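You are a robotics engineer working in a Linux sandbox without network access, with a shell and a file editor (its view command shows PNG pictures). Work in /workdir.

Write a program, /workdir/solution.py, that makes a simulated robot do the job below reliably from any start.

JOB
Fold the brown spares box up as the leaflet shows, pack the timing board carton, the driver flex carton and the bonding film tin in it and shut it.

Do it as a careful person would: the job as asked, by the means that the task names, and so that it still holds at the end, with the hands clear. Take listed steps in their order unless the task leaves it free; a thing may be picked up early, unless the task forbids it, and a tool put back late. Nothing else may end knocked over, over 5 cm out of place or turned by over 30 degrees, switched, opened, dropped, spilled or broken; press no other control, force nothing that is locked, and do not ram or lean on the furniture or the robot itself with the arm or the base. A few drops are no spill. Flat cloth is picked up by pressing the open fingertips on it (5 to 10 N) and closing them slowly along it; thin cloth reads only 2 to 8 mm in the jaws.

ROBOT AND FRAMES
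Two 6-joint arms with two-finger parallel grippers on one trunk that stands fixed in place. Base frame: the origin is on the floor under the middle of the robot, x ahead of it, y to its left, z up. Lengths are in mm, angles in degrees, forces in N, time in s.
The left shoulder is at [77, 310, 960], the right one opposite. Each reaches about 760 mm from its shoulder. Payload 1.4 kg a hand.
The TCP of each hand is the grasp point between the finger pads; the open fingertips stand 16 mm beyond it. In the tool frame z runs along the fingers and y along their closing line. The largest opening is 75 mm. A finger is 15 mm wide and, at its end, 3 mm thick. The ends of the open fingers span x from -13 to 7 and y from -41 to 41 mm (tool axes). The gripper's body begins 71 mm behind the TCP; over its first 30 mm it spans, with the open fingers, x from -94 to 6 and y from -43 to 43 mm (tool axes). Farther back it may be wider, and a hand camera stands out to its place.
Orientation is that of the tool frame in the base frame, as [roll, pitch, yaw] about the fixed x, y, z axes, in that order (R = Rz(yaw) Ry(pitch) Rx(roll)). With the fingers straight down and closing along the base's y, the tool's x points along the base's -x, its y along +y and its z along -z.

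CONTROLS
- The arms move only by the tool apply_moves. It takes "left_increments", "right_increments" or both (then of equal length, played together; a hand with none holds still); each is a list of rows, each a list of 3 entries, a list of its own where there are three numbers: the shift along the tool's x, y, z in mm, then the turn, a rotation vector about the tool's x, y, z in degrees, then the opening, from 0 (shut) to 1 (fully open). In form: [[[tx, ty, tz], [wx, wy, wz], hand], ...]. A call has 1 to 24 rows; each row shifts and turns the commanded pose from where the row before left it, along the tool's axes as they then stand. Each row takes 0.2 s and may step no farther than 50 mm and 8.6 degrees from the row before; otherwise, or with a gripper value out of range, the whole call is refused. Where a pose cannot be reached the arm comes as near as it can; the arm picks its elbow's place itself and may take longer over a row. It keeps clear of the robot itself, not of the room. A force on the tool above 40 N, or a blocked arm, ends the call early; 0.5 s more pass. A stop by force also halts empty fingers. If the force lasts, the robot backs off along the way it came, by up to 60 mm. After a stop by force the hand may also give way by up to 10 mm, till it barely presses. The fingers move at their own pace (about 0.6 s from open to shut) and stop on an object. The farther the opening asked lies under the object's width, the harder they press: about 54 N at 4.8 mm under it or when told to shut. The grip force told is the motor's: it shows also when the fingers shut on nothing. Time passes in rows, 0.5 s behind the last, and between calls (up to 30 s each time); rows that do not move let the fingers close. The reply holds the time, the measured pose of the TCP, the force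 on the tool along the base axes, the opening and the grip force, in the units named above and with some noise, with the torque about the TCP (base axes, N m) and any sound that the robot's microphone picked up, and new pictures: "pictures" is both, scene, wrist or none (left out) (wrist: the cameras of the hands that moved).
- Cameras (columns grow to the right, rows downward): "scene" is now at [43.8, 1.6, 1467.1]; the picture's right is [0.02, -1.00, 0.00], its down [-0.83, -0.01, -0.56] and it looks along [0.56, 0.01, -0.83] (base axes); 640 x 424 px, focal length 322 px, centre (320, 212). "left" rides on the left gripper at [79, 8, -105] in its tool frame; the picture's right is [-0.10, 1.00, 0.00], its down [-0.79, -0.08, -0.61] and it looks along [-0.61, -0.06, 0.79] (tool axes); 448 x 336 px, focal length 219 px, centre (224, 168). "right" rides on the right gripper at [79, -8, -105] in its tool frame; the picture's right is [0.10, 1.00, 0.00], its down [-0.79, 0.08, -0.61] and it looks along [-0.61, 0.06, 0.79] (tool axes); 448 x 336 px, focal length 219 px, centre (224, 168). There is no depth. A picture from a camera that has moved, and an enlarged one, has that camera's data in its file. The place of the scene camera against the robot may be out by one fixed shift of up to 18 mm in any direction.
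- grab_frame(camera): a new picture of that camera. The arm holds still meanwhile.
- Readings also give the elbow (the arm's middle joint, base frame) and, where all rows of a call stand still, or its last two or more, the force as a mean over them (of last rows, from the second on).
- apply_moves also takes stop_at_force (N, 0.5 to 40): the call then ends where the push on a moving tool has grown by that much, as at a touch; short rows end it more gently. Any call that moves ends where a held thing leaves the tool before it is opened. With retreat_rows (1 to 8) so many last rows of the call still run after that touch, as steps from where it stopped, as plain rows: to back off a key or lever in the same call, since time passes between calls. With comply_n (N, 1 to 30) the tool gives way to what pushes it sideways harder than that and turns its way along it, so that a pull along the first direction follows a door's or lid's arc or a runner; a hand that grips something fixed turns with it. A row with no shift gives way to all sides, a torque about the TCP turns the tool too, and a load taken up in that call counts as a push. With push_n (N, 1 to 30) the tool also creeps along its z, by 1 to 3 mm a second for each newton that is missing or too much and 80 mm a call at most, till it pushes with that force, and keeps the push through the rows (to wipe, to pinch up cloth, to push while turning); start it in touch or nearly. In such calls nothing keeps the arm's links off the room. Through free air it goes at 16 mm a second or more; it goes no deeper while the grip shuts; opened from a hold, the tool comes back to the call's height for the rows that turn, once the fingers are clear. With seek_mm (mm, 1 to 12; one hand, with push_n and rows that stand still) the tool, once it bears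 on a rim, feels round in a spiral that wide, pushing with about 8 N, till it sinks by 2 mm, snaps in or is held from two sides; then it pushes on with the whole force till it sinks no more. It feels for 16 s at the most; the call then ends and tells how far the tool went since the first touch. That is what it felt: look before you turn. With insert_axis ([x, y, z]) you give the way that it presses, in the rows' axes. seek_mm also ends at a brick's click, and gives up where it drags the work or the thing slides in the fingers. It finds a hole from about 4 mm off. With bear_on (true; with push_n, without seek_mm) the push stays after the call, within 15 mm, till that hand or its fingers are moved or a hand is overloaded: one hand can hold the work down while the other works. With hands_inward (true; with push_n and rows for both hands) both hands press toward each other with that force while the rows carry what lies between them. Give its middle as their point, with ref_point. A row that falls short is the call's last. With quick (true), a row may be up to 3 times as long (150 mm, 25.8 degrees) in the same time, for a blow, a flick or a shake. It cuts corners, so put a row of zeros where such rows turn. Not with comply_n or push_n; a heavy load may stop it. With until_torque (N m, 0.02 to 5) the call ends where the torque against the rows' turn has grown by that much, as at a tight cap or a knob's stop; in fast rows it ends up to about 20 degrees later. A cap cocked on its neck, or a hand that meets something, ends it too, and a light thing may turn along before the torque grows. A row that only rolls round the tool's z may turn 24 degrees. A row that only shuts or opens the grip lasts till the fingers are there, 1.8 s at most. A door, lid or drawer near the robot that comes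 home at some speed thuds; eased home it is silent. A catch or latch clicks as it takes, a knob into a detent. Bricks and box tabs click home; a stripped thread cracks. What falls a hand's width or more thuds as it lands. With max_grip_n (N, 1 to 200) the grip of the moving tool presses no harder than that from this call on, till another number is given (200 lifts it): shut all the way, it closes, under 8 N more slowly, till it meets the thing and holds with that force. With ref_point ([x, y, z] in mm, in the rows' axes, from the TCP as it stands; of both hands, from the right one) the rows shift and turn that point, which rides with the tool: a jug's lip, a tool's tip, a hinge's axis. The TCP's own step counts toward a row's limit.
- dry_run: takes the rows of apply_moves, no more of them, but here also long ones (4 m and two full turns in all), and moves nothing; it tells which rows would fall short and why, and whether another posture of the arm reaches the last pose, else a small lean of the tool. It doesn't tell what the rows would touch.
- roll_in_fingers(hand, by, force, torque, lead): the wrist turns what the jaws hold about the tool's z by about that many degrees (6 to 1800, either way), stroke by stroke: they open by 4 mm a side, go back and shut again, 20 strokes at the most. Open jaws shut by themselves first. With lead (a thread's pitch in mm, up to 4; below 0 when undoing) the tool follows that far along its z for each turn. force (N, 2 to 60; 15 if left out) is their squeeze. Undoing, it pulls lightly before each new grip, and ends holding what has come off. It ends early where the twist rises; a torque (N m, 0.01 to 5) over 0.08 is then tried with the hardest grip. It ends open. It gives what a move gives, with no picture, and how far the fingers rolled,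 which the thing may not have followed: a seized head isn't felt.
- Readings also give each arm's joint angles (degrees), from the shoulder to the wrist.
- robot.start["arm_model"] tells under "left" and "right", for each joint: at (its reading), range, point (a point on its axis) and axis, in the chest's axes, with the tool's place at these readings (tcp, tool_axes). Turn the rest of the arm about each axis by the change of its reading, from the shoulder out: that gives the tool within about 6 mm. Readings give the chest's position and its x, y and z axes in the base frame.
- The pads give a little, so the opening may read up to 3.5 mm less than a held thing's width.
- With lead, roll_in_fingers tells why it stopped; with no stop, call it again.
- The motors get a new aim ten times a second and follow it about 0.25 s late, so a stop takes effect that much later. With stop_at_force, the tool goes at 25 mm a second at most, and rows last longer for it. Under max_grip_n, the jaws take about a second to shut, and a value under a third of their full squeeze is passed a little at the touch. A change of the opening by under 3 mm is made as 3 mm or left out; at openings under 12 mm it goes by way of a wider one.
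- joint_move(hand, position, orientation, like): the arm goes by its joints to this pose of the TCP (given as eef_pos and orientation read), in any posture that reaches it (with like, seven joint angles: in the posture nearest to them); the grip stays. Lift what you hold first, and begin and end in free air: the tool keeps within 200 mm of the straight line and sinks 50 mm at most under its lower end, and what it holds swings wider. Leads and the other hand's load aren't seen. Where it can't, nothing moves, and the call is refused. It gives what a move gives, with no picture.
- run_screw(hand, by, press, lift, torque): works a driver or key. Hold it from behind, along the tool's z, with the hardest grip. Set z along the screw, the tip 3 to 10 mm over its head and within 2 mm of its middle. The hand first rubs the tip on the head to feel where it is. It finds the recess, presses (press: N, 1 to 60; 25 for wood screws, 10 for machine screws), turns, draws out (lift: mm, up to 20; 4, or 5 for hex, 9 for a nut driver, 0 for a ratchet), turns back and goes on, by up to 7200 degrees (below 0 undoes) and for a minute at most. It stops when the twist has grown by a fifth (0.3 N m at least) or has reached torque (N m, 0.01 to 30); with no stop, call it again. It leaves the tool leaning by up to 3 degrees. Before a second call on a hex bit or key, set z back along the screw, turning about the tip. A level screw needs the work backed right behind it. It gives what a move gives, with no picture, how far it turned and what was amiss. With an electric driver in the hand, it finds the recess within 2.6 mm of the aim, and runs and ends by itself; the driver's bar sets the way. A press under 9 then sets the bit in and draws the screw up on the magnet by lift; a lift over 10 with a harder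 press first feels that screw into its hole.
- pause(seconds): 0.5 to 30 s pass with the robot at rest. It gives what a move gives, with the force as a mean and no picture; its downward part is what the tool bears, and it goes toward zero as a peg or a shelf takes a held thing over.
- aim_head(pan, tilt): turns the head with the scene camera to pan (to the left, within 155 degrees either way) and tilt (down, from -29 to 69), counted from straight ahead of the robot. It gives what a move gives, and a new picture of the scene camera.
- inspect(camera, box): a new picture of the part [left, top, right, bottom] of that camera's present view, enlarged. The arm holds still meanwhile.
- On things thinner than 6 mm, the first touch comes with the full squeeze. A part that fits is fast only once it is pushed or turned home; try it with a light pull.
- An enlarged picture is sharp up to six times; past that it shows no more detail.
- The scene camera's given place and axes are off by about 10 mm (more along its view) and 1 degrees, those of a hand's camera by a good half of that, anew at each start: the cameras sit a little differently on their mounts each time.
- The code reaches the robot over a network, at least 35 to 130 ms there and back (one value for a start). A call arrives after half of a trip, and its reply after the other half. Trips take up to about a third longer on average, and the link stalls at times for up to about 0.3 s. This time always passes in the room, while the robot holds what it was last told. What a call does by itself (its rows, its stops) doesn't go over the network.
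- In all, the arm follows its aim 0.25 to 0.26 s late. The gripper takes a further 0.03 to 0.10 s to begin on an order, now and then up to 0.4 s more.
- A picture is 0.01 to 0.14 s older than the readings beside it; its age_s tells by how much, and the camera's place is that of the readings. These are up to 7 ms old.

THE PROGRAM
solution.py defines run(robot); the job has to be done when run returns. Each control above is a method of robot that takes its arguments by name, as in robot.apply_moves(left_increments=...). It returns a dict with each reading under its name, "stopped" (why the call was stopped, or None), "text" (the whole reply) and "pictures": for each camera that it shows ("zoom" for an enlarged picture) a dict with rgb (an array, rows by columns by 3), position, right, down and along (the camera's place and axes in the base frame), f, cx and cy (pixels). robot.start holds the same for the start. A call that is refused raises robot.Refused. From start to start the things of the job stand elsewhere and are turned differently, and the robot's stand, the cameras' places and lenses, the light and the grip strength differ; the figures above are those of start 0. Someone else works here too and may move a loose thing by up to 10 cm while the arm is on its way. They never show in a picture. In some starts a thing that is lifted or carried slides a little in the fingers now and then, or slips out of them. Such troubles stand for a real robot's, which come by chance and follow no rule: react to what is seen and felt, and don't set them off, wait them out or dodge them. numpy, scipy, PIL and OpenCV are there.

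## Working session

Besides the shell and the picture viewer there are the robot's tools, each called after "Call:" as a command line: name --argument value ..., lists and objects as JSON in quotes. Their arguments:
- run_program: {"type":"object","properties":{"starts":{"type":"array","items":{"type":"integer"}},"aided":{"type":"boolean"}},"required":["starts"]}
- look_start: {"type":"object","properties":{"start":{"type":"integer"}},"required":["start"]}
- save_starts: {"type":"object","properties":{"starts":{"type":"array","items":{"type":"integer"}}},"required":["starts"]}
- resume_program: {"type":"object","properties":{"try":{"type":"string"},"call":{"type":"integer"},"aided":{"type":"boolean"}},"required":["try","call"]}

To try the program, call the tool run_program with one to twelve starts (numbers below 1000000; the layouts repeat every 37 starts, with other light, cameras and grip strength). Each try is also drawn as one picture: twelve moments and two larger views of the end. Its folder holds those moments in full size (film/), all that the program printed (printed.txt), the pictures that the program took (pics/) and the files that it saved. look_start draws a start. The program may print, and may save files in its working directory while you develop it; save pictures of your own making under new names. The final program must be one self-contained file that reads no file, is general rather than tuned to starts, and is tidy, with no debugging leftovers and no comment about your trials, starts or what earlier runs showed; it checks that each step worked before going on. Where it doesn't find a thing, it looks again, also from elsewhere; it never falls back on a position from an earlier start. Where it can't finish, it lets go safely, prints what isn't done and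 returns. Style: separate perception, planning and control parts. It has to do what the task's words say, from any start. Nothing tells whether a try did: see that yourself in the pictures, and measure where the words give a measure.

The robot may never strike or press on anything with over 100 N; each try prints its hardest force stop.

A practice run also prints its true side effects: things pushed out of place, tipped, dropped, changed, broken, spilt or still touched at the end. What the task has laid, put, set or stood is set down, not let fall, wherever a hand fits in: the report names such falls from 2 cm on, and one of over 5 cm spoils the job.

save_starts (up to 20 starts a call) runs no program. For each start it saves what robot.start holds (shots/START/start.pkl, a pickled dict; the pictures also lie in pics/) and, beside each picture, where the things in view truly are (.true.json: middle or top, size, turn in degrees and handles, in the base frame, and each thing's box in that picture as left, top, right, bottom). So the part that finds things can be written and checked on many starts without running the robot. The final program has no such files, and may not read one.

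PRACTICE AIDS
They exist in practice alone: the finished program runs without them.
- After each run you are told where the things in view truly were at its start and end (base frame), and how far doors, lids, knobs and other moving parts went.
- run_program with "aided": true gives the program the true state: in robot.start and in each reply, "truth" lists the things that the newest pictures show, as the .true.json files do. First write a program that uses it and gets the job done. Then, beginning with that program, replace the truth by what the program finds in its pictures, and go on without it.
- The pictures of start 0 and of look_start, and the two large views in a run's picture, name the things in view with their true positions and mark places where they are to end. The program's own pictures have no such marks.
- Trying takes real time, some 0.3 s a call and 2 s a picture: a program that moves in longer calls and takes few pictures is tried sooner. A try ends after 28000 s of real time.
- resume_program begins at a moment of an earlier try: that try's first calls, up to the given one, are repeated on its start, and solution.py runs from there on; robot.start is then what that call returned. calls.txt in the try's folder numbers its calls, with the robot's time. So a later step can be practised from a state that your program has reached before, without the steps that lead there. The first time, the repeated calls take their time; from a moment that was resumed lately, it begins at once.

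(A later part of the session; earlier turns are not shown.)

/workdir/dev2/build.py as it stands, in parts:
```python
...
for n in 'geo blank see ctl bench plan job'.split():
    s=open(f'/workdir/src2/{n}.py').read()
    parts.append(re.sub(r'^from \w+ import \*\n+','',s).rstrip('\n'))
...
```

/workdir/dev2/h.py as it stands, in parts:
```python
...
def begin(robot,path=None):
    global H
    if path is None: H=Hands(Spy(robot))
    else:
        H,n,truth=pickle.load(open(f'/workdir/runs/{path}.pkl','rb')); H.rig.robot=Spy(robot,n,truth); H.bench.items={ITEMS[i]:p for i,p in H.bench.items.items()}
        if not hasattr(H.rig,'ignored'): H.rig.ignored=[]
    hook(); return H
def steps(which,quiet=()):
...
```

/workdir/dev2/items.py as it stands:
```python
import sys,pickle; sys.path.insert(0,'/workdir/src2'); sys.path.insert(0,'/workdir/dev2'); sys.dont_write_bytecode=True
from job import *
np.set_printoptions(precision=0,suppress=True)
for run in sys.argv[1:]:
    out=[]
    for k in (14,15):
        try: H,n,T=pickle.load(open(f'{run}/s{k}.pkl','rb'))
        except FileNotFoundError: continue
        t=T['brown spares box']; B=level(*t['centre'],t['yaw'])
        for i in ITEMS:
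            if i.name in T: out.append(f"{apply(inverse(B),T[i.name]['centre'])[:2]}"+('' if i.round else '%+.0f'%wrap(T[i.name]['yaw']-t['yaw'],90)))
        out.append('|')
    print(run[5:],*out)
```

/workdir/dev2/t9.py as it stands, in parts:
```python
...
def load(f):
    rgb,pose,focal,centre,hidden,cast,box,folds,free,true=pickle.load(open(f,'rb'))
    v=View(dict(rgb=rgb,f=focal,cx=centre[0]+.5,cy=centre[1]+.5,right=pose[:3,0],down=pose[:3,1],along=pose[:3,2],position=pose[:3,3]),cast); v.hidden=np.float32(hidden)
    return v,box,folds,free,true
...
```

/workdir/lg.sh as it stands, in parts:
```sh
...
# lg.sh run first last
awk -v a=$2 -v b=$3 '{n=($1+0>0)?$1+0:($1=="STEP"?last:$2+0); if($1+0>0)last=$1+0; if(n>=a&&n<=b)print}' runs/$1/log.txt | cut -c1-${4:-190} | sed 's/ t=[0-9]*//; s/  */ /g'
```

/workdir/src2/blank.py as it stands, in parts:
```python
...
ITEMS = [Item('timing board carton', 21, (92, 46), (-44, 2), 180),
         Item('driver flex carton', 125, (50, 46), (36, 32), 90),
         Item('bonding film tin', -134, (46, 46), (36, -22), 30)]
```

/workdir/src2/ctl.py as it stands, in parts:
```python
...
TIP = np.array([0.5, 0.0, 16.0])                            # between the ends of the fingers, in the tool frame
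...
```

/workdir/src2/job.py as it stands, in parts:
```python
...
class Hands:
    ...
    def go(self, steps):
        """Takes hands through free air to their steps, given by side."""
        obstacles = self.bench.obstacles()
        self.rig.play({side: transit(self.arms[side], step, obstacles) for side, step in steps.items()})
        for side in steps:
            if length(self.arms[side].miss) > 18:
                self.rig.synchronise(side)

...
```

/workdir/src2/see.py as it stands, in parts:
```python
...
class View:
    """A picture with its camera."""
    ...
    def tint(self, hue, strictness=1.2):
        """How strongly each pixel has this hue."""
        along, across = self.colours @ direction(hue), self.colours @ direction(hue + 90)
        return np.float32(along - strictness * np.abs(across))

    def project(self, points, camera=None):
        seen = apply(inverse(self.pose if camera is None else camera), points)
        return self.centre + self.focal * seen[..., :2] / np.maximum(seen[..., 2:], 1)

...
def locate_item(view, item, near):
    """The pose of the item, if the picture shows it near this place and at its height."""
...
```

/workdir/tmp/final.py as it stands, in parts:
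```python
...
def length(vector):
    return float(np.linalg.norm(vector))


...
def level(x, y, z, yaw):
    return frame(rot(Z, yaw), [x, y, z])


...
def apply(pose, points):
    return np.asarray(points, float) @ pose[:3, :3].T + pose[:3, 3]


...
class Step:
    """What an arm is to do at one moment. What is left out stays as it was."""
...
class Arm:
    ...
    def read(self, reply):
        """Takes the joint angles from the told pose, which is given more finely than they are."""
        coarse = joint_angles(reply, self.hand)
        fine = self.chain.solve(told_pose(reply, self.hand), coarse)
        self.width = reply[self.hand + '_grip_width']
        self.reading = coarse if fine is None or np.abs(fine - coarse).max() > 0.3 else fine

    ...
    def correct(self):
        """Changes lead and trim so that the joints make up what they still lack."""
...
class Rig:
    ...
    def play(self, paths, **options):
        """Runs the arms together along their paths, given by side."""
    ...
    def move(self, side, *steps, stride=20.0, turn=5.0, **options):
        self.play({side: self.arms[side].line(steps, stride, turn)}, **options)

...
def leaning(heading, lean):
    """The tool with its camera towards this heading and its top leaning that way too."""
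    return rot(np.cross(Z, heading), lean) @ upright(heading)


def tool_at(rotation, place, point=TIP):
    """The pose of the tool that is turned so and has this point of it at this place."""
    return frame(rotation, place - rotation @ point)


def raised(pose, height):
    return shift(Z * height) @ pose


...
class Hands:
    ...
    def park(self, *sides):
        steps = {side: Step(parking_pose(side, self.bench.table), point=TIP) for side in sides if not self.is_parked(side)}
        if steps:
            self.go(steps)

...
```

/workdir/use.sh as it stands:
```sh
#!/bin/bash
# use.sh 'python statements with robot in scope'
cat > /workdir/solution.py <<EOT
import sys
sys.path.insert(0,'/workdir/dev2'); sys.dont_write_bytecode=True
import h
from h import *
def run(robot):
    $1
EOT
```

```bash
cd /workdir; sed -n 375,500p runs/082_start13/log.txt | cut -c1-200 | sed 's/ t=[0-9]*//'; cat > dev2/t13.py <<'E'
import sys,pickle; sys.path.insert(0,'/workdir/src2'); sys.dont_write_bytecode=True
from see import *
ims=[]
for f in sys.argv[2:]:
    rgb,pose,focal,centre,colours,name,near=pickle.load(open(f,'rb'))
    v=View.__new__(View); v.rgb=rgb; v.pose=pose; v.focal=focal; v.centre=centre; v.colours=np.float32(colours); v.card=np.zeros(rgb.shape[:2])
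    item=[i for i in ITEMS if i.name==name][0]
    p=locate_item(v,item,near); im=rgb.copy()
    t=v.tint(item.hue); c,_=cv2.findContours(np.uint8(t>0.22),cv2.RETR_LIST,cv2.CHAIN_APPROX_NONE); cv2.drawContours(im,c,-1,(255,0,255),1)
    if p is not None:
        for q in v.project(apply(p,item.points)): cv2.circle(im,tuple(int(a) for a in q),1,(255,255,0),-1)
    cv2.circle(im,tuple(int(a) for a in v.project(near)),3,(255,0,0),-1)
    cv2.putText(im,f[-25:],(5,15),0,0.5,(0,255,0))
    ims.append(cv2.resize(im,(640,424)))
while len(ims)%2: ims.append(ims[0]*0)
cv2.imwrite(sys.argv[1],np.vstack([np.hstack(ims[k:k+2]) for k in range(0,len(ims),2)])[...,::-1])
E
python3 dev2/t13.py tmp/m.png runs/082_start13/item_{445,485,491,627}.pkl
```

```text
413 set_down:573 (434,-26,-55) |l [-45 1 11] miss[-1 -1 -2] F[1 1 1] w45.6
414 set_down:573 (434,-26,-55) |l [-42 2 13] miss[2 0 0] F[-3 -1 1] w45.6
415 set_down:574 (434,-26,-55) |l [-45 2 6] miss[-1 0 -0] F[2 -0 -4] w45.8
416 set_down:577 (432,-23,-55) |l [-46 1 6] miss[-2 -1 -0] F[1 0 1] w57.8
417 set_down:579 (432,-23,-55) |l [-44 1 65] miss[0 -1 -0] F[-1 -1 1] w57.8
418 pack:522 (432,-23,-55) |l [-489 115 206] miss[-2 3 2] F[0 1 0] w57.8
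  LOOK 420 pack:522 share 0.81 [9.5 2.2] -0.1
  ITEM 421 find_item:481 timing board carton True [10.2  2.1] 0.9 z 752.0 0
STEP 12 pack the timing boar call 421 (432,-23,-55) Lfe=90 inner=88 top=91 front=89 Rfe=90 Ls=91 Rs=90 Lbe=87 back=29 Rbe=87 Lw=90 Rw=90 flap=50
  ITEM 422 find_item:481 driver flex carton True [11.2  0.8] 1.0 z 749.0 0
423 pick:545 (432,-23,-55) |r [217 -139 53] miss[-3 -1 -3] F[1 1 -1] w75.0
  ITEM 424 pick:546 driver flex carton True [12.6  2.5] 0.0 z 749.0 0
425 pick:553 (432,-23,-55) |r [217 -137 25] miss[-2 -2 -3] F[-0 0 -0] w59.8
426 pick:554 (432,-23,-55) |r [219 -135 25] miss[0 0 -2] F[1 0 0] w59.8
427 pick:554 (432,-23,-55) |r [219 -135 26] miss[0 1 -1] F[-1 -0 1] w59.8
428 pick:554 (432,-23,-55) |r [217 -137 26] miss[-1 -1 -1] F[0 1 1] w59.8
429 pick:554 (432,-23,-55) |r [217 -137 27] miss[-1 -1 -1] F[-0 0 1] w59.8
430 pick:555 (432,-23,-55) |r [218 -137 6] miss[-0 -2 1] F[1 0 -1] w59.8
431 pick:556 (432,-23,-55) |r [218 -136 5] miss[-1 -0 -0] F[-1 -2 -1] w59.8
432 pick:557 (432,-23,-55) |r [218 -135 5] miss[-1 -0 -1] F[1 0 -2] w45.0
433 set_down:567 (432,-23,-55) |r [44 17 56] miss[8 -15 -6] F[-1 4 0] w44.9
434 set_down:567 (432,-23,-55) |r [33 28 57] miss[-3 -4 -6] F[1 3 0] w44.9
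435 set_down:569 (432,-23,-55) |r [33 29 29] miss[-3 -3 -3] F[-1 1 -2] w44.9
436 set_down:570 (432,-23,-55) |r [33 29 29] miss[-3 -3 -3] F[0 0 -1] w44.9
437 set_down:570 (432,-23,-55) |r [37 31 32] miss[1 -1 0] F[1 -2 1] w44.9
438 set_down:571 (432,-23,-55) |r [36 32 15] miss[0 -0 0] F[0 -1 0] w44.9
439 set_down:574 (432,-23,-55) |r [36 29 7] miss[-0 -3 -0] F[-1 0 -5] w44.9
440 set_down:577 (432,-23,-55) |r [36 27 7] miss[-0 -5 -1] F[0 3 -0] w57.9
441 set_down:579 (432,-23,-55) |r [37 32 64] miss[1 0 -2] F[-0 0 1] w57.9
442 pack:522 (432,-23,-55) |r [239 -393 206] miss[-1 -4 2] F[-1 -0 -1] w57.9
  LOOK 444 pack:522 share 0.85 [9.3 2.2] -0.1
  ITEM 445 find_item:481 driver flex carton False
  ITEM 446 find_item:481 driver flex carton False
  ITEM 447 find_item:481 driver flex carton False
448 find_item:485 (432,-23,-55) |l [-342 213 212] miss[-1 2 -2] F[1 1 -0] w74.7
  ITEM 449 <genexpr>:487 driver flex carton False
  ITEM 449 <genexpr>:487 driver flex carton False
  ITEM 449 <genexpr>:487 driver flex carton False
450 find_item:485 (432,-23,-55) |l [-150 92 210] miss[11 7 -4] F[1 1 1] w74.7
  ITEM 451 <genexpr>:487 driver flex carton False
  ITEM 451 <genexpr>:487 driver flex carton False
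  ITEM 451 <genexpr>:487 driver flex carton False
452 find_item:485 (432,-23,-55) |l [-303 38 216] miss[0 -1 2] F[-1 -1 0] w74.7
  ITEM 453 <genexpr>:487 driver flex carton False
  ITEM 453 <genexpr>:487 driver flex carton False
  ITEM 453 <genexpr>:487 driver flex carton False
454 find_item:490 (432,-23,-55) |l [-483 114 205] miss[-1 0 1] F[0 -2 -1] w74.7
455 find_item:485 (432,-23,-55) |r [280 -226 211] miss[-2 -3 -3] F[1 2 0] w74.8
  ITEM 456 <genexpr>:487 driver flex carton True [10.7  5.8] 0.0 z 752.0 0
457 find_item:488 (432,-23,-55) |r [240 -393 205] miss[-0 -5 1] F[-1 -1 -1] w74.8
STEP 13 pack the driver flex call 457 (432,-23,-55) Lfe=90 inner=88 top=91 front=89 Rfe=90 Ls=91 Rs=90 Lbe=87 back=29 Rbe=87 Lw=90 Rw=90 flap=50
  ITEM 458 find_item:481 bonding film tin True [10.1  2.8] -2.3 z 749.0 0
459 pick:545 (432,-23,-55) |r [214 -18 55] miss[-4 -2 -1] F[-0 -0 0] w74.8
  ITEM 460 pick:546 bonding film tin True [11.8  3.8] -1.3 z 749.0 0
461 pick:553 (432,-23,-55) |r [215 -18 25] miss[-3 -5 -3] F[-0 -2 -1] w59.8
462 pick:554 (432,-23,-55) |r [215 -19 23] miss[-3 -5 -5] F[1 0 0] w59.8
463 pick:554 (432,-23,-55) |r [217 -15 25] miss[-0 -1 -3] F[2 3 -1] w59.8
464 pick:554 (432,-23,-55) |r [219 -15 28] miss[1 -1 0] F[1 0 1] w59.8
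465 pick:554 (432,-23,-55) |r [219 -14 26] miss[1 -1 -2] F[-1 -1 1] w59.8
466 pick:555 (432,-23,-55) |r [218 -16 3] miss[-0 -3 -2] F[-0 -1 -1] w59.8
467 pick:556 (432,-23,-55) |r [217 -16 3] miss[-1 -2 -2] F[-0 1 -0] w59.8
468 pick:556 (432,-23,-55) |r [217 -16 4] miss[-1 -2 -2] F[1 2 0] w59.8
469 pick:556 (432,-23,-55) |r [217 -13 6] miss[-0 0 -0] F[1 3 -1] w59.8
470 pick:557 (432,-23,-55) |r [215 -12 5] miss[-3 1 -0] F[-0 2 -1] w43.9
471 set_down:567 (432,-23,-55) |r [34 -22 61] miss[-2 -0 -1] F[0 -5 0] w43.9
472 set_down:569 (432,-23,-55) |r [33 -24 31] miss[-3 -2 -2] F[1 -0 -1] w43.9
473 set_down:570 (432,-23,-55) |r [34 -24 31] miss[-2 -2 -2] F[0 1 0] w43.9
474 set_down:570 (432,-23,-55) |r [37 -24 30] miss[1 -2 -3] F[0 3 1] w43.9
475 set_down:570 (432,-23,-55) |r [35 -21 32] miss[-1 1 -1] F[-0 -1 1] w43.9
476 set_down:570 (432,-23,-55) |r [34 -21 32] miss[-2 1 -1] F[-0 -0 1] w43.9
477 set_down:571 (432,-23,-55) |r [34 -22 13] miss[-2 0 -2] F[-0 2 0] w43.9
478 set_down:573 (432,-23,-55) |r [35 -22 13] miss[-1 -0 -1] F[-0 -3 1] w43.9
479 set_down:574 (432,-23,-55) |r [35 -28 8] miss[-1 -6 1] F[-0 0 -8] w43.9
480 set_down:577 (432,-23,-55) |r [35 -26 8] miss[-1 -4 -0] F[1 1 -1] w58.0
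481 set_down:579 (432,-23,-55) |r [34 -26 63] miss[-2 -4 -4] F[0 1 1] w58.0
482 pack:522 (432,-23,-55) |r [239 -392 203] miss[-1 -3 -1] F[-2 -0 -1] w58.0
  LOOK 484 pack:522 share 0.84 [9.4 2.2] -0.1
  ITEM 485 find_item:481 bonding film tin False
  ITEM 486 find_item:481 bonding film tin False
  ITEM 487 find_item:481 bonding film tin False
488 find_item:485 (432,-23,-55) |l [-340 212 210] miss[1 1 -4] F[1 2 0] w74.7
  ITEM 489 <genexpr>:487 bonding film tin False
  ITEM 489 <genexpr>:487 bonding film tin False
  ITEM 489 <genexpr>:487 bonding film tin False
490 find_item:485 (432,-23,-55) |l [-149 90 210] miss[12 4 -4] F[1 -1 -1] w74.7
  ITEM 491 <genexpr>:487 bonding film tin True [ 9.1 -2.6] -3.0 z 752.0 0
492 find_item:488 (432,-23,-55) |l [-485 116 205] miss[-3 1 1] F[-1 -2 1] w74.7
  LOOK 494 attempt:707 share 0.84 [9.4 2.2] -0.1
  ITEM 495 find_item:481 bonding film tin False
  ITEM 496 find_item:481 bonding film tin False
  ITEM 497 find_item:481 bonding film tin False
498 find_item:485 (432,-23,-55) |l [-342 212 211] miss[-1 1 -3] F[1 2 1] w74.7
  ITEM 499 <genexpr>:487 bonding film tin False
  ITEM 499 <genexpr>:487 bonding film tin False
  ITEM 499 <genexpr>:487 bonding film tin False
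500 find_item:485 (432,-23,-55) |l [-151 93 209] miss[10 8 -5] F[2 1 2] w74.7
  ITEM 501 <genexpr>:487 bonding film tin True [ 9.1 -1. ] -13.3 z 752.0 0
502 find_item:488 (432,-23,-55) |l [-482 116 205] miss[0 1 1] F[0 -1 0] w74.7
503 pick:545 (432,-23,-55) |r [32 -34 56] miss[-4 -1 -1] F[-1 -0 -1] w75.0
  ITEM 504 pick:546 bonding film tin True [12.8  5.1] -2.9 z 752.0 0
505 pick:553 (432,-23,-55) |r [28 -27 26] miss[-5 -1 -2] F[-1 4 -1] w60.0
506 pick:554 (432,-23,-55) |r [30 -27 27] miss[-3 -1 -2] F[0 0 2] w60.0
507 pick:554 (432,-23,-55) |r [32 -26 27] miss[-1 0 -1] F[0 -4 0] w60.0
508 pick:554 (432,-23,-55) |r [33 -26 29] miss[0 -0 1] F[1 -1 1] w60.0
509 pick:555 (432,-23,-55) |r [32 -29 8] miss[-1 -3 1] F[-0 3 -1] w60.0
510 pick:556 (432,-23,-55) |r [33 -32 2] miss[-0 -6 -4] F[0 1 -0] w60.0
511 pick:556 (432,-23,-55) |r [32 -28 3] miss[-1 -2 -4] F[-0 3 -0] w60.0
512 pick:556 (432,-23,-55) |r [33 -29 2] miss[0 -3 -5] F[-0 -2 0] w60.0
513 pick:556 (432,-23,-55) |r [33 -29 4] miss[0 -3 -2] F[1 -1 1] w60.0
514 pick:557 (432,-23,-55) |r [34 -29 6] miss[1 -3 -1] F[-1 2 0] w43.9
515 set_down:567 (432,-23,-55) |r [36 -27 59] miss[0 -5 -3] F[1 5 0] w43.9
516 set_down:569 (432,-23,-55) |r [35 -26 28] miss[-1 -4 -2] F[0 2 -0] w43.9
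517 set_down:570 (432,-23,-55) |r [36 -30 22] miss[-0 -8 -9] F[0 4 -0] w43.9
518 set_down:570 (432,-23,-55) |r [36 -20 30] miss[0 2 -1] F[-0 1 1] w43.9
519 set_down:570 (432,-23,-55) |r [34 -24 32] miss[-2 -2 1] F[0 -1 1] w43.9
520 set_down:570 (432,-23,-55) |r [35 -23 31] miss[-1 -1 0] F[-0 2 -0] w43.9
521 set_down:571 (432,-23,-55) |r [36 -27 10] miss[-0 -5 -3] F[1 1 -0] w43.9
522 set_down:573 (432,-23,-55) |r [35 -24 9] miss[-1 -2 -4] F[1 1 -0] w43.9
523 set_down:573 (432,-23,-55) |r [35 -24 8] miss[-1 -2 -4] F[0 3 0] w43.9
524 set_down:573 (432,-23,-55) |r [36 -20 13] miss[-0 2 0] F[0 3 -0] w43.9
525 set_down:573 (432,-23,-55) |r [35 -31 8] miss[-1 -9 -5] F[0 -2 1] w43.9
526 set_down:574 (432,-23,-55) |r [35 -31 6] miss[-1 -9 0] F[-1 3 -3] w43.9
527 set_down:577 (432,-23,-55) |r [36 -31 8] miss[-0 -9 1] F[1 2 1] w58.0
528 set_down:579 (432,-23,-55) |r [36 -30 62] miss[-0 -8 -2] F[-0 -0 0] w58.0
529 pack:522 (432,-23,-55) |r [239 -392 205] miss[-1 -3 1] F[-2 -1 0] w58.0
  LOOK 531 pack:522 share 0.84 [9.3 2.2] -0.1
```

View /workdir/tmp/m.png

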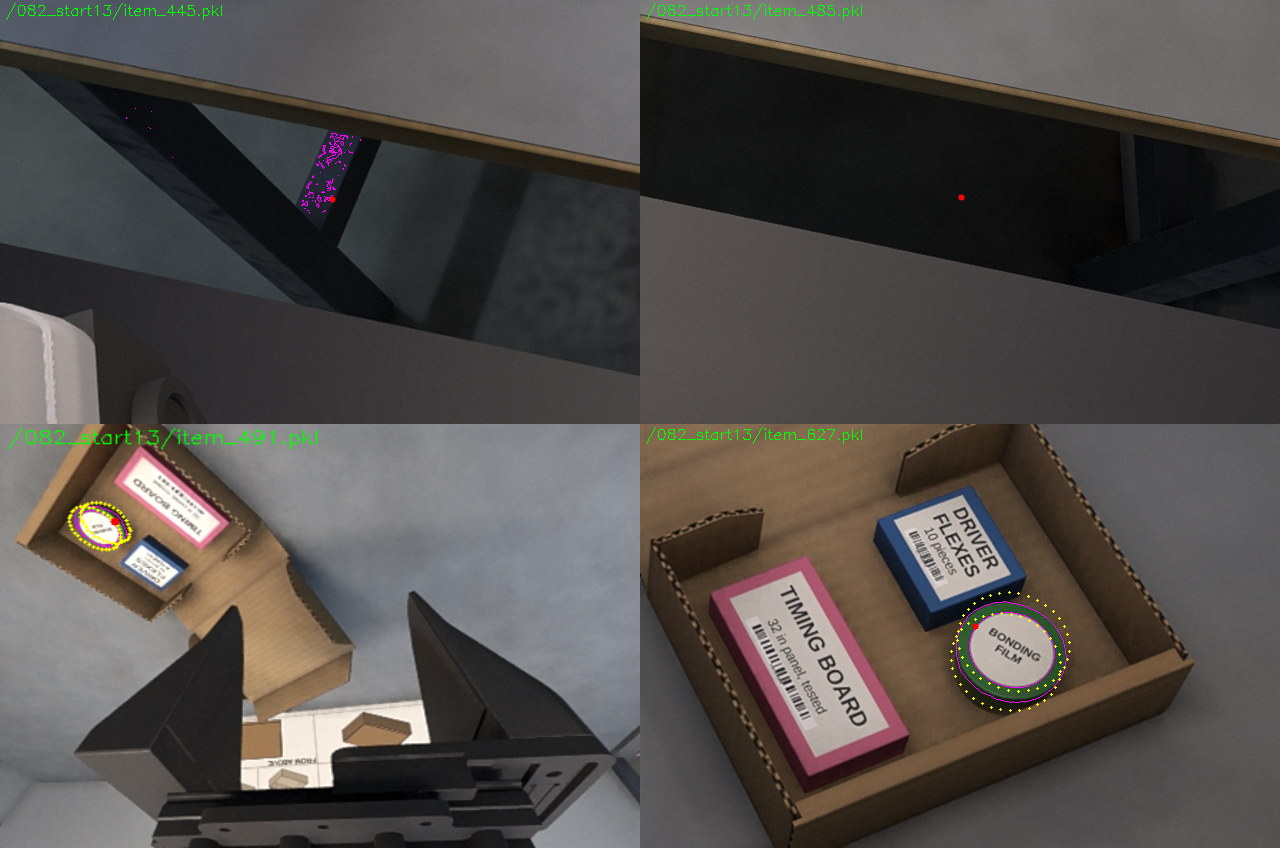

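```bash
cd /workdir; python3 dev2/items.py runs/082_start* runs/079_start*; cat > dev2/t14.py <<'E'
import re,glob,sys,numpy as np,collections
src=open('/workdir/old/src2_082/job.py').read().split('\n')
S=collections.defaultdict(list)
for f in glob.glob('/workdir/runs/082_start*/log.txt'):
    prev=None; seq=[]; pm={}
    for l in open(f):
        m=re.match(r'(\d+) (\w+):(\d+) .*?\|([lr]) \[.*?\] miss\[(.*?)\]',l)
        if not m: continue
        key=(m[2],int(m[3]),m[4]); miss=np.array([float(a) for a in m[5].split()])
        if 'settle' in src[key[1]-1]:
            if key!=prev: seq=[pm.get(m[4],miss*0)]; S[key[:2]].append(seq)
            seq.append(miss)
        prev=key; pm[m[4]]=miss
for k,v in sorted(S.items()):
    n=[[round(np.linalg.norm(a),1) for a in s] for s in v]
    print(k,len(v),'first %.1f last %.1f max last %.1f'%(np.mean([s[0] for s in n]),np.mean([s[-1] for s in n]),max(s[-1] for s in n)),[ [float(a) for a in s] for s in n if s[-1]>3.3][:5])
E
python3 dev2/t14.py
```

```text
082_start10 [-48.   2.]+1 [36. 30.]+0 [ 36. -22.] | [-48.   7.]+0 [36. 34.]-2 [ 35. -20.] |
082_start11 [-46.   3.]+0 [37. 34.]+0 [ 38. -21.] | [-47.   5.]+0 [37. 38.]+0 [ 37. -18.] |
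082_start12 [-44.   5.]+0 [36. 29.]-1 [ 34. -27.] | [-43.   5.]+1 [35. 32.]-1 [ 36. -28.] |
082_start13 [-44.   2.]+0 [37. 27.]-1 [ 35. -26.] | [-44.   3.]+1 [37. 29.]-1 [ 35. -25.] |
082_start14 [-45.   3.]+0 [38. 38.]-1 [ 36. -32.] | [-44.   6.]+0 [37. 39.]-1 [ 37. -32.] |
082_start16 [-45.   1.]+1 [35. 30.]-1 [ 35. -26.] | [-45.   2.]+0 [35. 32.]-1 [ 34. -26.] |
082_start18 [-44.   6.]+0 [33. 29.]-1 [ 34. -27.] | [-44.   9.]+1 [34. 33.]+0 [ 34. -24.] |
082_start19 [-47.   2.]+0 [36. 29.]-1 [ 35. -23.] | [-48.   4.]+0 [37. 32.]-1 [ 35. -23.] |
079_start0 [-46.   0.]+0 [36. 26.]-1 [ 36. -30.] | [-48.   6.]+1 [36. 32.]-1 [ 35. -25.] |
079_start1 [-45.   1.]+2 [36. 27.]+0 [ 37. -28.] | [-45.   3.]+1 [37. 30.]-1 [ 37. -27.] |
079_start17 [-45.   1.]+0 [37. 31.]+0 [ 36. -30.] | [-46.   1.]+0 [37. 33.]+0 [ 35. -35.] |
079_start2 [-47.   4.]+0 [35. 27.]+0 [ 34. -31.] | [-47.   3.]+0 [36. 26.]-1 [ 34. -32.] |
079_start3 [-40.   6.]+0 [35. 26.]-1 [ 35. -34.] | [-41.   9.]+1 [36. 29.]+0 [ 35. -32.] |
079_start4 [-44.   2.]+0 [37. 32.]-1 [ 36. -25.] | [-45.   3.]+1 [37. 39.]+0 [ 36. -25.] |
079_start5 [-47.   2.]+0 [36. 29.]-1 [ 35. -30.] | [-47.   2.]+1 [35. 31.]+0 [ 37. -32.] |
079_start9 [-42.   4.]+1 [35. 26.]-2 [ 34. -31.] | [-42.   4.]+0 [35. 29.]-1 [ 35. -34.] |
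('carry', 81) 30 first 3.2 last 1.6 max last 4.1 [[5.4, 4.1, 1.0, 2.2, 4.1]]
('latch_front', 369) 6 first 3.1 last 1.6 max last 2.2 []
('pick', 554) 43 first 3.6 last 1.9 max last 11.7 [[7.2, 8.8, 5.7, 3.0, 11.2], [5.2, 2.2, 2.4, 8.1, 11.2], [5.8, 1.4, 2.0, 9.4, 11.7]]
('pick', 556) 25 first 3.6 last 1.4 max last 3.6 [[3.3, 7.2, 4.6, 5.8, 3.6]]
('press_lid', 673) 4 first 2.8 last 2.9 max last 5.4 [[2.2, 3.2, 3.0, 3.7, 5.4]]
('prise_side', 202) 15 first 3.1 last 1.7 max last 5.4 [[5.1, 4.7, 2.4, 2.4, 5.4]]
('raise_front', 327) 8 first 3.2 last 1.7 max last 2.4 []
('set_down', 570) 38 first 3.2 last 1.8 max last 6.4 [[5.4, 5.1, 1.7, 2.4, 5.4], [1.4, 8.8, 1.4, 2.4, 3.6], [1.7, 2.2, 2.2, 2.8, 6.4]]
('set_down', 573) 32 first 3.4 last 1.7 max last 10.3 [[5.8, 3.6, 2.2, 2.4, 3.6], [5.8, 4.6, 4.6, 2.0, 10.3]]
('set_sides', 225) 10 first 2.9 last 1.7 max last 3.6 [[1.4, 3.6]]
('take_wall', 59) 21 first 4.2 last 1.5 max last 2.4 []
('tuck_flap', 640) 3 first 3.9 last 1.1 max last 1.4 []
```

```bash
cd /workdir; cat > dev2/x2.py <<'E'
from h import *
import h
def exp(robot):
    H=begin(robot); steps([0]); rig=H.rig; R=np.random.default_rng(1); out=[]
    rig.clock
    for n in range(14):
        side=SIDES[n%2]; arm=H.arms[side]
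        pose=level(R.uniform(330,480),-side*R.uniform(0,250),H.bench.table+90,R.uniform(-60,60))@tool_at(leaning(-X,R.choice([-15,0,15])),np.zeros(3))
        try:
            H.go({side:Step(raised(pose,30),point=TIP)})
            for hgt in (15,0):
                rig.move(side,Step(raised(pose,hgt)),stride=10)
                for k in range(5):
                    out.append((n,side,hgt,k,arm.miss,arm.goal.angles-arm.angles,arm.lead.copy(),arm.trim.copy(),arm.command-arm.reading,arm.reading.copy()))
                    if k==4 or length(arm.miss)<1.0: break
                    arm.correct(); rig.play({side:[arm.goal]})
            H.park(side)
        except Trouble as t: print(t)
    pickle.dump(out,open('settle.pkl','wb'))
E
./use.sh 'import x2; x2.exp(robot)'
```

```text
(no output)
```

Call:
run_program --starts '[13,14]' --aided true

```text
start 13: the program ran to its end; ended at 192 s after 147 calls; force stops 0; side effects: none; picture: runs/083_start13/film.png
truly, at the start (base frame, mm): brown spares box middle [482.0, 83.0, 741.0], turned -76.0 degrees; timing board carton middle [498.0, 300.0, 749.0], turned -91.0 degrees; brown spares box inside top [484.0, 83.0, 743.0], turned -76.0 degrees; driver flex carton middle [442.0, -224.0, 749.0], turned -98.0 degrees; bonding film tin middle [543.0, -211.0, 749.0], turned -90.0 degrees; brown spares box left front ear middle [365.0, 167.0, 741.0], turned to -0.0 degrees (shut 90.0, open 0.0); brown spares box inner wall middle [343.0, 49.0, 741.0], turned to 0.0 degrees (shut 90.0, open 0.0); brown spares box wall top middle [368.0, 55.0, 741.0], turned to -0.0 degrees (shut 90.0, open 0.0); brown spares box front wall middle [393.0, 61.0, 741.0], turned to -0.0 degrees (shut 90.0,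 open 0.0); brown spares box right front ear middle [416.0, -45.0, 741.0], turned to -0.0 degrees (shut 90.0, open 0.0); brown spares box left side middle [456.0, 189.0, 741.0], turned to 0.0 degrees (shut 90.0, open 0.0); brown spares box right side middle [508.0, -24.0, 741.0], turned to 0.0 degrees (shut 90.0, open 0.0); brown spares box left back ear middle [545.0, 210.0, 741.0], turned to 0.0 degrees (shut 90.0, open 0.0); brown spares box back wall middle [571.0, 104.0, 741.0], turned to -0.0 degrees (shut 90.0, open 0.0); brown spares box right back ear middle [596.0, -2.0, 741.0], turned to 0.0 degrees (shut 90.0, open 0.0); brown spares box left lid wing middle [635.0, 221.0, 741.0], turned to 0.0 degrees (shut 90.0, open 0.0)
truly, at the end (base frame, mm): brown spares box middle [482.0, 83.0, 741.0], turned -76.0 degrees; timing board carton middle [498.0, 300.0, 749.0], turned -91.0 degrees; brown spares box inside top [484.0, 83.0, 743.0], turned -76.0 degrees; driver flex carton middle [442.0, -224.0, 749.0], turned -98.0 degrees; bonding film tin middle [543.0, -211.0, 749.0], turned -90.0 degrees; brown spares box left front ear middle [365.0, 167.0, 741.0], turned to -0.0 degrees (shut 90.0, open 0.0); brown spares box left side middle [456.0, 189.0, 741.0], turned to 0.0 degrees (shut 90.0, open 0.0); brown spares box left back ear middle [545.0, 210.0, 741.0], turned to 0.0 degrees (shut 90.0, open 0.0)
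truly, parts that move: brown spares box left front ear turns from 90 (shut) to 0 (open) degrees: -0 at the start, -0 to -0 on the way, -0 at the end; brown spares box inner wall turns from 90 (shut) to 0 (open) degrees: 0 at the start, 0 to 0 on the way, 0 at the end; brown spares box wall top turns from 90 (shut) to 0 (open) degrees: -0 at the start, -0 to -0 on the way, -0 at the end; brown spares box front wall turns from 90 (shut) to 0 (open) degrees: -0 at the start, -0 to -0 on the way, -0 at the end; brown spares box right front ear turns from 90 (shut) to 0 (open) degrees: -0 at the start, -0 to -0 on the way, -0 at the end; brown spares box left side turns from 90 (shut) to 0 (open) degrees: 0 at the start, 0 to 0 on the way, 0 at the end; brown spares box right side turns from 90 (shut) to 0 (open) degrees: 0 at the start, 0 to 0 on the way, 0 at the end; brown spares box left back ear turns from 90 (shut) to 0 (open) degrees: 0 at the start, 0 to 0 on the way, 0 at the end
0 find the box call 7 t=5 (482,83,-76) 
the right hand cannot reach [ 428. -193.  877.]

start 14: the program ran to its end; ended at 214 s after 153 calls; force stops 0; side effects: none; picture: runs/083_start14/film.png
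truly, at the start (base frame, mm): brown spares box middle [464.0, 73.0, 741.0], turned -88.0 degrees; timing board carton middle [464.0, 425.0, 749.0], turned -92.0 degrees; brown spares box inside top [466.0, 73.0, 743.0], turned -88.0 degrees; driver flex carton middle [352.0, -114.0, 749.0], turned -96.0 degrees; bonding film tin middle [493.0, -120.0, 749.0], turned -85.0 degrees; brown spares box left front ear middle [366.0, 178.0, 741.0], turned to -0.0 degrees (shut 90.0, open 0.0); brown spares box left side middle [460.0, 182.0, 741.0], turned to 0.0 degrees (shut 90.0, open 0.0); brown spares box wall top middle [347.0, 68.0, 741.0], turned to -0.0 degrees (shut 90.0, open 0.0); brown spares box inner wall middle [321.0, 67.0, 741.0], turned to 0.0 degrees (shut 90.0, open 0.0); brown spares box front wall middle [372.0, 69.0, 741.0], turned to -0.0 degrees (shut 90.0, open 0.0); brown spares box left back ear middle [551.0, 185.0, 741.0], turned to 0.0 degrees (shut 90.0, open 0.0); brown spares box right front ear middle [374.0, -40.0, 741.0], turned to -0.0 degrees (shut 90.0, open 0.0); brown spares box back wall middle [556.0, 76.0, 741.0], turned to -0.0 degrees (shut 90.0, open 0.0); brown spares box right side middle [468.0, -36.0, 741.0], turned to 0.0 degrees (shut 90.0, open 0.0); brown spares box left lid wing middle [641.0, 178.0, 741.0], turned to 0.0 degrees (shut 90.0, open 0.0); brown spares box right back ear middle [559.0, -33.0, 741.0], turned to 0.0 degrees (shut 90.0, open 0.0)
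truly, at the end (base frame, mm): brown spares box middle [464.0, 73.0, 741.0], turned -88.0 degrees; timing board carton middle [464.0, 425.0, 749.0], turned -92.0 degrees; brown spares box inside top [466.0, 73.0, 743.0], turned -88.0 degrees; driver flex carton middle [352.0, -114.0, 749.0], turned -96.0 degrees; bonding film tin middle [493.0, -120.0, 749.0], turned -85.0 degrees; brown spares box left front ear middle [366.0, 178.0, 741.0], turned to -0.0 degrees (shut 90.0, open 0.0); brown spares box left side middle [460.0, 182.0, 741.0], turned to 0.0 degrees (shut 90.0, open 0.0); brown spares box inner wall middle [321.0, 67.0, 741.0], turned to 0.0 degrees (shut 90.0, open 0.0); brown spares box wall top middle [347.0, 68.0, 741.0], turned to -0.0 degrees (shut 90.0, open 0.0); brown spares box left back ear middle [551.0, 185.0, 741.0], turned to 0.0 degrees (shut 90.0, open 0.0); brown spares box front wall middle [372.0, 69.0, 741.0], turned to -0.0 degrees (shut 90.0, open 0.0)
truly, parts that move: brown spares box left front ear turns from 90 (shut) to 0 (open) degrees: -0 at the start, -0 to -0 on the way, -0 at the end; brown spares box left side turns from 90 (shut) to 0 (open) degrees: 0 at the start, 0 to 0 on the way, 0 at the end; brown spares box wall top turns from 90 (shut) to 0 (open) degrees: -0 at the start, -0 to -0 on the way, -0 at the end; brown spares box inner wall turns from 90 (shut) to 0 (open) degrees: 0 at the start, 0 to 0 on the way, 0 at the end; brown spares box front wall turns from 90 (shut) to 0 (open) degrees: -0 at the start, -0 to -0 on the way, -0 at the end; brown spares box left back ear turns from 90 (shut) to 0 (open) degrees: 0 at the start, 0 to 0 on the way, 0 at the end; brown spares box right front ear turns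 from 90 (shut) to 0 (open) degrees: -0 at the start, -0 to -0 on the way, -0 at the end; brown spares box back wall turns from 90 (shut) to 0 (open) degrees: -0 at the start, -0 to -0 on the way, -0 at the end
0 find the box call 7 t=4 (464,73,-88)
```

```bash
cd /workdir; cat > dev2/t15.py <<'E'
import pickle,numpy as np,sys
np.set_printoptions(precision=2,suppress=True,linewidth=200,floatmode='fixed')
for f in sys.argv[1:]:
    D=pickle.load(open(f,'rb'))
    seqs={}
    for r in D: seqs.setdefault((r[0],r[2]),[]).append(r)
    print(f,[[round(float(np.linalg.norm(r[4])),1) for r in s] for s in seqs.values()])
    for side in (-1,1):
        st=np.array([r[8] for r in D if r[1]==side and r[3]==0]); ld=np.array([r[6] for r in D if r[1]==side and r[3]==0])
        print(side,'pos',np.array([np.median(st[ld[:,j]>0.15,j]) if (ld[:,j]>0.15).any() else np.nan for j in range(6)]),'neg',np.array([np.median(st[ld[:,j]<-0.15,j]) if (ld[:,j]<-0.15).any() else np.nan for j in range(6)]))
    for s in seqs.values():
        m=[np.linalg.norm(r[4]) for r in s]
        if max(m[1:]+[0])>5:
            for r in s: print('  ',r[1],r[2],r[3],'miss %.1f'%np.linalg.norm(r[4]),'lack',r[5][:4],'lead',r[6][:4],'trim',r[7][:4],'strain',r[8][:4])
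            print()
E
python3 dev2/t15.py runs/083_start1[34]/settle.pkl
```

```text
runs/083_start13/settle.pkl [[2.0, 1.5, 1.8, 1.8, 0.7], [2.0, 3.4, 2.8, 1.6, 1.3], [1.8, 0.4], [1.7, 2.4, 0.5], [2.6, 4.2, 2.7, 1.9, 2.5], [1.4, 1.7, 1.5, 1.5, 1.2], [5.7, 5.2, 3.3, 2.0, 0.7], [2.0, 2.6, 2.8, 1.4, 1.1], [1.2, 2.9, 1.9, 1.5, 1.8], [1.7, 1.9, 1.2, 1.1, 1.1], [7.5, 5.9, 1.5, 1.3, 4.0], [4.5, 1.6, 1.5, 2.0, 0.6], [2.2, 3.8, 1.5, 0.7], [1.4, 2.3, 0.7], [1.8, 4.8, 2.5, 4.1, 2.4], [2.4, 0.8], [2.3, 2.3, 1.6, 1.2, 2.7], [2.8, 2.1, 2.7, 2.0, 1.8], [3.9, 5.7, 2.7, 1.5, 2.7], [7.6, 3.0, 2.2, 1.0, 1.4], [2.9, 2.0, 1.5, 1.2, 2.4], [1.7, 2.1, 0.6], [2.3, 3.4, 2.1, 2.3, 2.6], [1.7, 4.2, 3.6, 1.3, 0.4], [3.6, 3.9, 0.1], [1.4, 1.5, 2.6, 1.0]]
-1 pos [0.20 0.86 0.25  nan 0.34 0.29] neg [-0.12   nan   nan -0.45 -0.35  0.14]
1 pos [0.16 0.79 0.45  nan 0.46 0.12] neg [-0.35   nan   nan -0.61 -0.38   nan]
   1 15 0 miss 5.7 lack [-0.38 -0.31  0.40 -0.53] lead [ 0.22  0.95  0.45 -0.50] trim [ 0.00  0.00 -0.00  0.00] strain [-0.00  0.64  0.80 -0.98]
   1 15 1 miss 5.2 lack [-0.16 -0.15 -0.75  0.69] lead [-0.15 -0.66  0.45 -0.50] trim [ 0.00  0.00  0.31 -0.42] strain [-0.26 -0.81  0.06 -0.27]
   1 15 2 miss 3.3 lack [ 0.22 -0.00 -0.32 -0.14] lead [-0.15 -0.66 -0.32  0.35] trim [-0.13 -0.12  0.00  0.00] strain [-0.13 -0.79 -0.61  0.23]
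   1 15 3 miss 2.0 lack [ 0.16  0.03  0.31 -0.26] lead [ 0.15 -0.66 -0.32 -0.35] trim [ 0.00 -0.12 -0.26  0.00] strain [ 0.26 -0.76 -0.28 -0.58]
   1 15 4 miss 0.7 lack [ 0.04  0.10 -0.06  0.14] lead [ 0.15 -0.66  0.32 -0.35] trim [ 0.13 -0.12  0.00 -0.21] strain [ 0.32 -0.68  0.26 -0.41]

   1 15 0 miss 7.5 lack [-0.80 -0.30 -0.58  0.11] lead [ 0.22  0.95  0.45 -0.50] trim [0.00 0.00 0.00 0.00] strain [-0.27  0.65 -0.13 -0.40]
   1 15 1 miss 5.9 lack [-0.38 -0.21 -0.65 -0.01] lead [-0.15 -0.66 -0.32  0.35] trim [0.00 0.00 0.00 0.00] strain [-0.47 -0.88 -0.91  0.34]
   1 15 2 miss 1.5 lack [ 0.13 -0.03 -0.20 -0.02] lead [-0.15 -0.66 -0.32  0.35] trim [-0.31 -0.17 -0.52  0.00] strain [-0.34 -0.86 -1.01  0.34]
   1 15 3 miss 1.3 lack [ 0.14  0.19 -0.03  0.10] lead [ 0.15 -0.66 -0.32  0.35] trim [ 0.00 -0.17 -0.68  0.00] strain [ 0.24 -0.65 -1.02  0.45]
   1 15 4 miss 4.0 lack [-0.05 -0.28  1.15 -0.71] lead [ 0.15  0.66 -0.32  0.35] trim [ 0.11  0.00 -0.68  0.00] strain [ 0.22  0.39  0.08 -0.28]

   -1 15 0 miss 3.9 lack [ 0.08  0.28 -1.17  0.64] lead [ 0.22  0.95  0.45 -0.50] trim [ 0.00 -0.01 -0.01  0.00] strain [ 0.29  1.20 -0.69  0.09]
   -1 15 1 miss 5.7 lack [-0.00  0.33 -1.61  0.79] lead [ 0.22  0.95 -0.32  0.35] trim [0.06 0.22 0.00 0.00] strain [ 0.28  1.47 -1.74  1.10]
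   -1 15 2 miss 2.7 lack [ 0.01 -0.13 -0.24 -0.01] lead [ 0.22  0.95 -0.32  0.35] trim [ 0.06  0.48 -1.29  0.63] strain [ 0.30  1.31 -1.81  0.98]
   -1 15 3 miss 1.5 lack [-0.01  0.08 -0.35  0.10] lead [ 0.22 -0.66 -0.32  0.35] trim [ 0.06  0.00 -1.48  0.63] strain [ 0.28 -0.59 -2.10  1.09]
   -1 15 4 miss 2.7 lack [-0.05 -0.04  0.56 -0.31] lead [ 0.22  0.66 -0.32  0.35] trim [ 0.06  0.00 -1.76  0.63] strain [ 0.24  0.63 -1.58  0.71]

runs/083_start14/settle.pkl [[2.4, 2.0, 0.7], [2.4, 2.9, 3.9, 1.7, 3.3], [1.9, 1.4, 0.4], [1.6, 3.9, 4.4, 2.0, 0.5], [5.3, 2.2, 2.0, 1.1, 3.0], [2.3, 3.5, 1.4, 1.3, 0.9], [2.2, 3.7, 1.0, 1.0, 0.9], [1.4, 4.0, 2.0, 1.5, 2.0], [4.5, 3.7, 4.0, 1.5, 1.9], [2.0, 2.8, 1.8, 1.5, 0.7], [3.0, 3.0, 1.6, 2.1, 1.6], [2.2, 3.3, 1.4, 1.2, 1.3], [2.7, 2.0, 2.1, 2.3, 0.8], [2.9, 1.4, 1.3, 1.1, 0.8], [2.5, 3.8, 0.5], [0.3], [3.7, 1.3, 1.6, 0.4], [2.0, 0.9], [6.8, 3.2, 7.1, 2.4, 3.3], [5.0, 0.8], [2.2, 0.7], [2.0, 4.2, 5.7, 6.2, 2.3], [3.4, 5.5, 3.1, 2.1, 0.5], [2.5, 2.9, 3.4, 1.6, 2.1], [6.0, 3.4, 2.4, 1.0], [3.0, 4.3, 3.0, 2.5, 2.3], [2.6, 1.3, 1.6, 1.7, 2.0], [3.6, 1.8, 1.5, 0.7]]
-1 pos [0.19 0.83 0.32  nan 0.39 0.09] neg [-0.11   nan   nan -0.36 -0.35 -0.10]
1 pos [0.15 0.93 0.26  nan 0.36 0.15] neg [-0.20   nan   nan -0.52  0.00   nan]
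   1 15 0 miss 6.8 lack [-0.64 -0.53  0.69 -0.32] lead [ 0.22  0.95  0.45 -0.50] trim [-0.00  0.00 -0.00  0.00] strain [-0.16  0.42  1.05 -0.79]
   1 15 1 miss 3.2 lack [-0.33 -0.43  0.31 -0.15] lead [-0.15 -0.66  0.45 -0.50] trim [ 0.00  0.00  0.55 -0.25] strain [-0.42 -1.08  1.27 -0.89]
   1 15 2 miss 7.1 lack [ 0.11 -0.44 -0.99  0.46] lead [-0.15 -0.66  0.45 -0.50] trim [-0.26 -0.34  0.79 -0.38] strain [-0.32 -1.42  0.36 -0.45]
   1 15 3 miss 2.4 lack [ 0.02 -0.36  0.93 -0.31] lead [ 0.15 -0.66 -0.32  0.35] trim [ 0.00 -0.69  0.00  0.00] strain [ 0.16 -1.69  0.60  0.08]
   1 15 4 miss 3.3 lack [ 0.11  0.15  0.49 -0.10] lead [ 0.15 -0.66  0.32 -0.35] trim [ 0.00 -0.98  0.00  0.00] strain [ 0.22 -1.51  0.77 -0.42]

   -1 0 0 miss 2.0 lack [ 0.02  0.24 -0.05  0.13] lead [ 0.22  0.95  0.45 -0.50] trim [ 0.00  0.00  0.00 -0.21] strain [ 0.24  1.17  0.40 -0.57]
   -1 0 1 miss 4.2 lack [-0.04  0.28 -1.01  0.27] lead [0.22 0.95 0.45 0.35] trim [0.00 0.19 0.00 0.00] strain [ 0.20  1.39 -0.54  0.60]
   -1 0 2 miss 5.7 lack [-0.10  0.06 -0.98  0.24] lead [ 0.22  0.95 -0.32  0.35] trim [0.00 0.41 0.00 0.21] strain [ 0.16  1.41 -1.19  0.79]
   -1 0 3 miss 6.2 lack [-0.04  0.01 -0.99  0.17] lead [-0.15  0.95 -0.32  0.35] trim [ 0.00  0.41 -0.79  0.40] strain [-0.18  1.37 -1.97  0.92]
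   -1 0 4 miss 2.3 lack [-0.03 -0.59  1.25 -0.64] lead [-0.15  0.95 -0.32  0.35] trim [ 0.00  0.41 -1.58  0.54] strain [-0.17  0.80 -0.80  0.31]

   1 15 0 miss 3.4 lack [-0.15  0.31 -0.62 -0.02] lead [ 0.22  0.95  0.45 -0.50] trim [ 0.00 -0.01  0.00  0.00] strain [ 0.13  1.23 -0.16 -0.52]
   1 15 1 miss 5.5 lack [-0.13 -0.21 -0.67  0.10] lead [-0.15  0.95 -0.32 -0.50] trim [0.00 0.24 0.00 0.00] strain [-0.24  0.99 -0.92 -0.40]
   1 15 2 miss 3.1 lack [ 0.30 -0.12  0.48  0.00] lead [-0.15 -0.66 -0.32 -0.50] trim [-0.11  0.00 -0.54  0.00] strain [-0.07 -0.78 -0.42 -0.48]
   1 15 3 miss 2.1 lack [ 0.13  0.04  0.34 -0.11] lead [ 0.15 -0.66  0.32 -0.50] trim [ 0.00 -0.10  0.00  0.00] strain [ 0.23 -0.72  0.64 -0.59]
   1 15 4 miss 0.5 lack [ 0.04  0.06 -0.03  0.01] lead [ 0.15 -0.66  0.32 -0.50] trim [ 0.10 -0.10  0.27 -0.09] strain [ 0.29 -0.70  0.57 -0.57]
```

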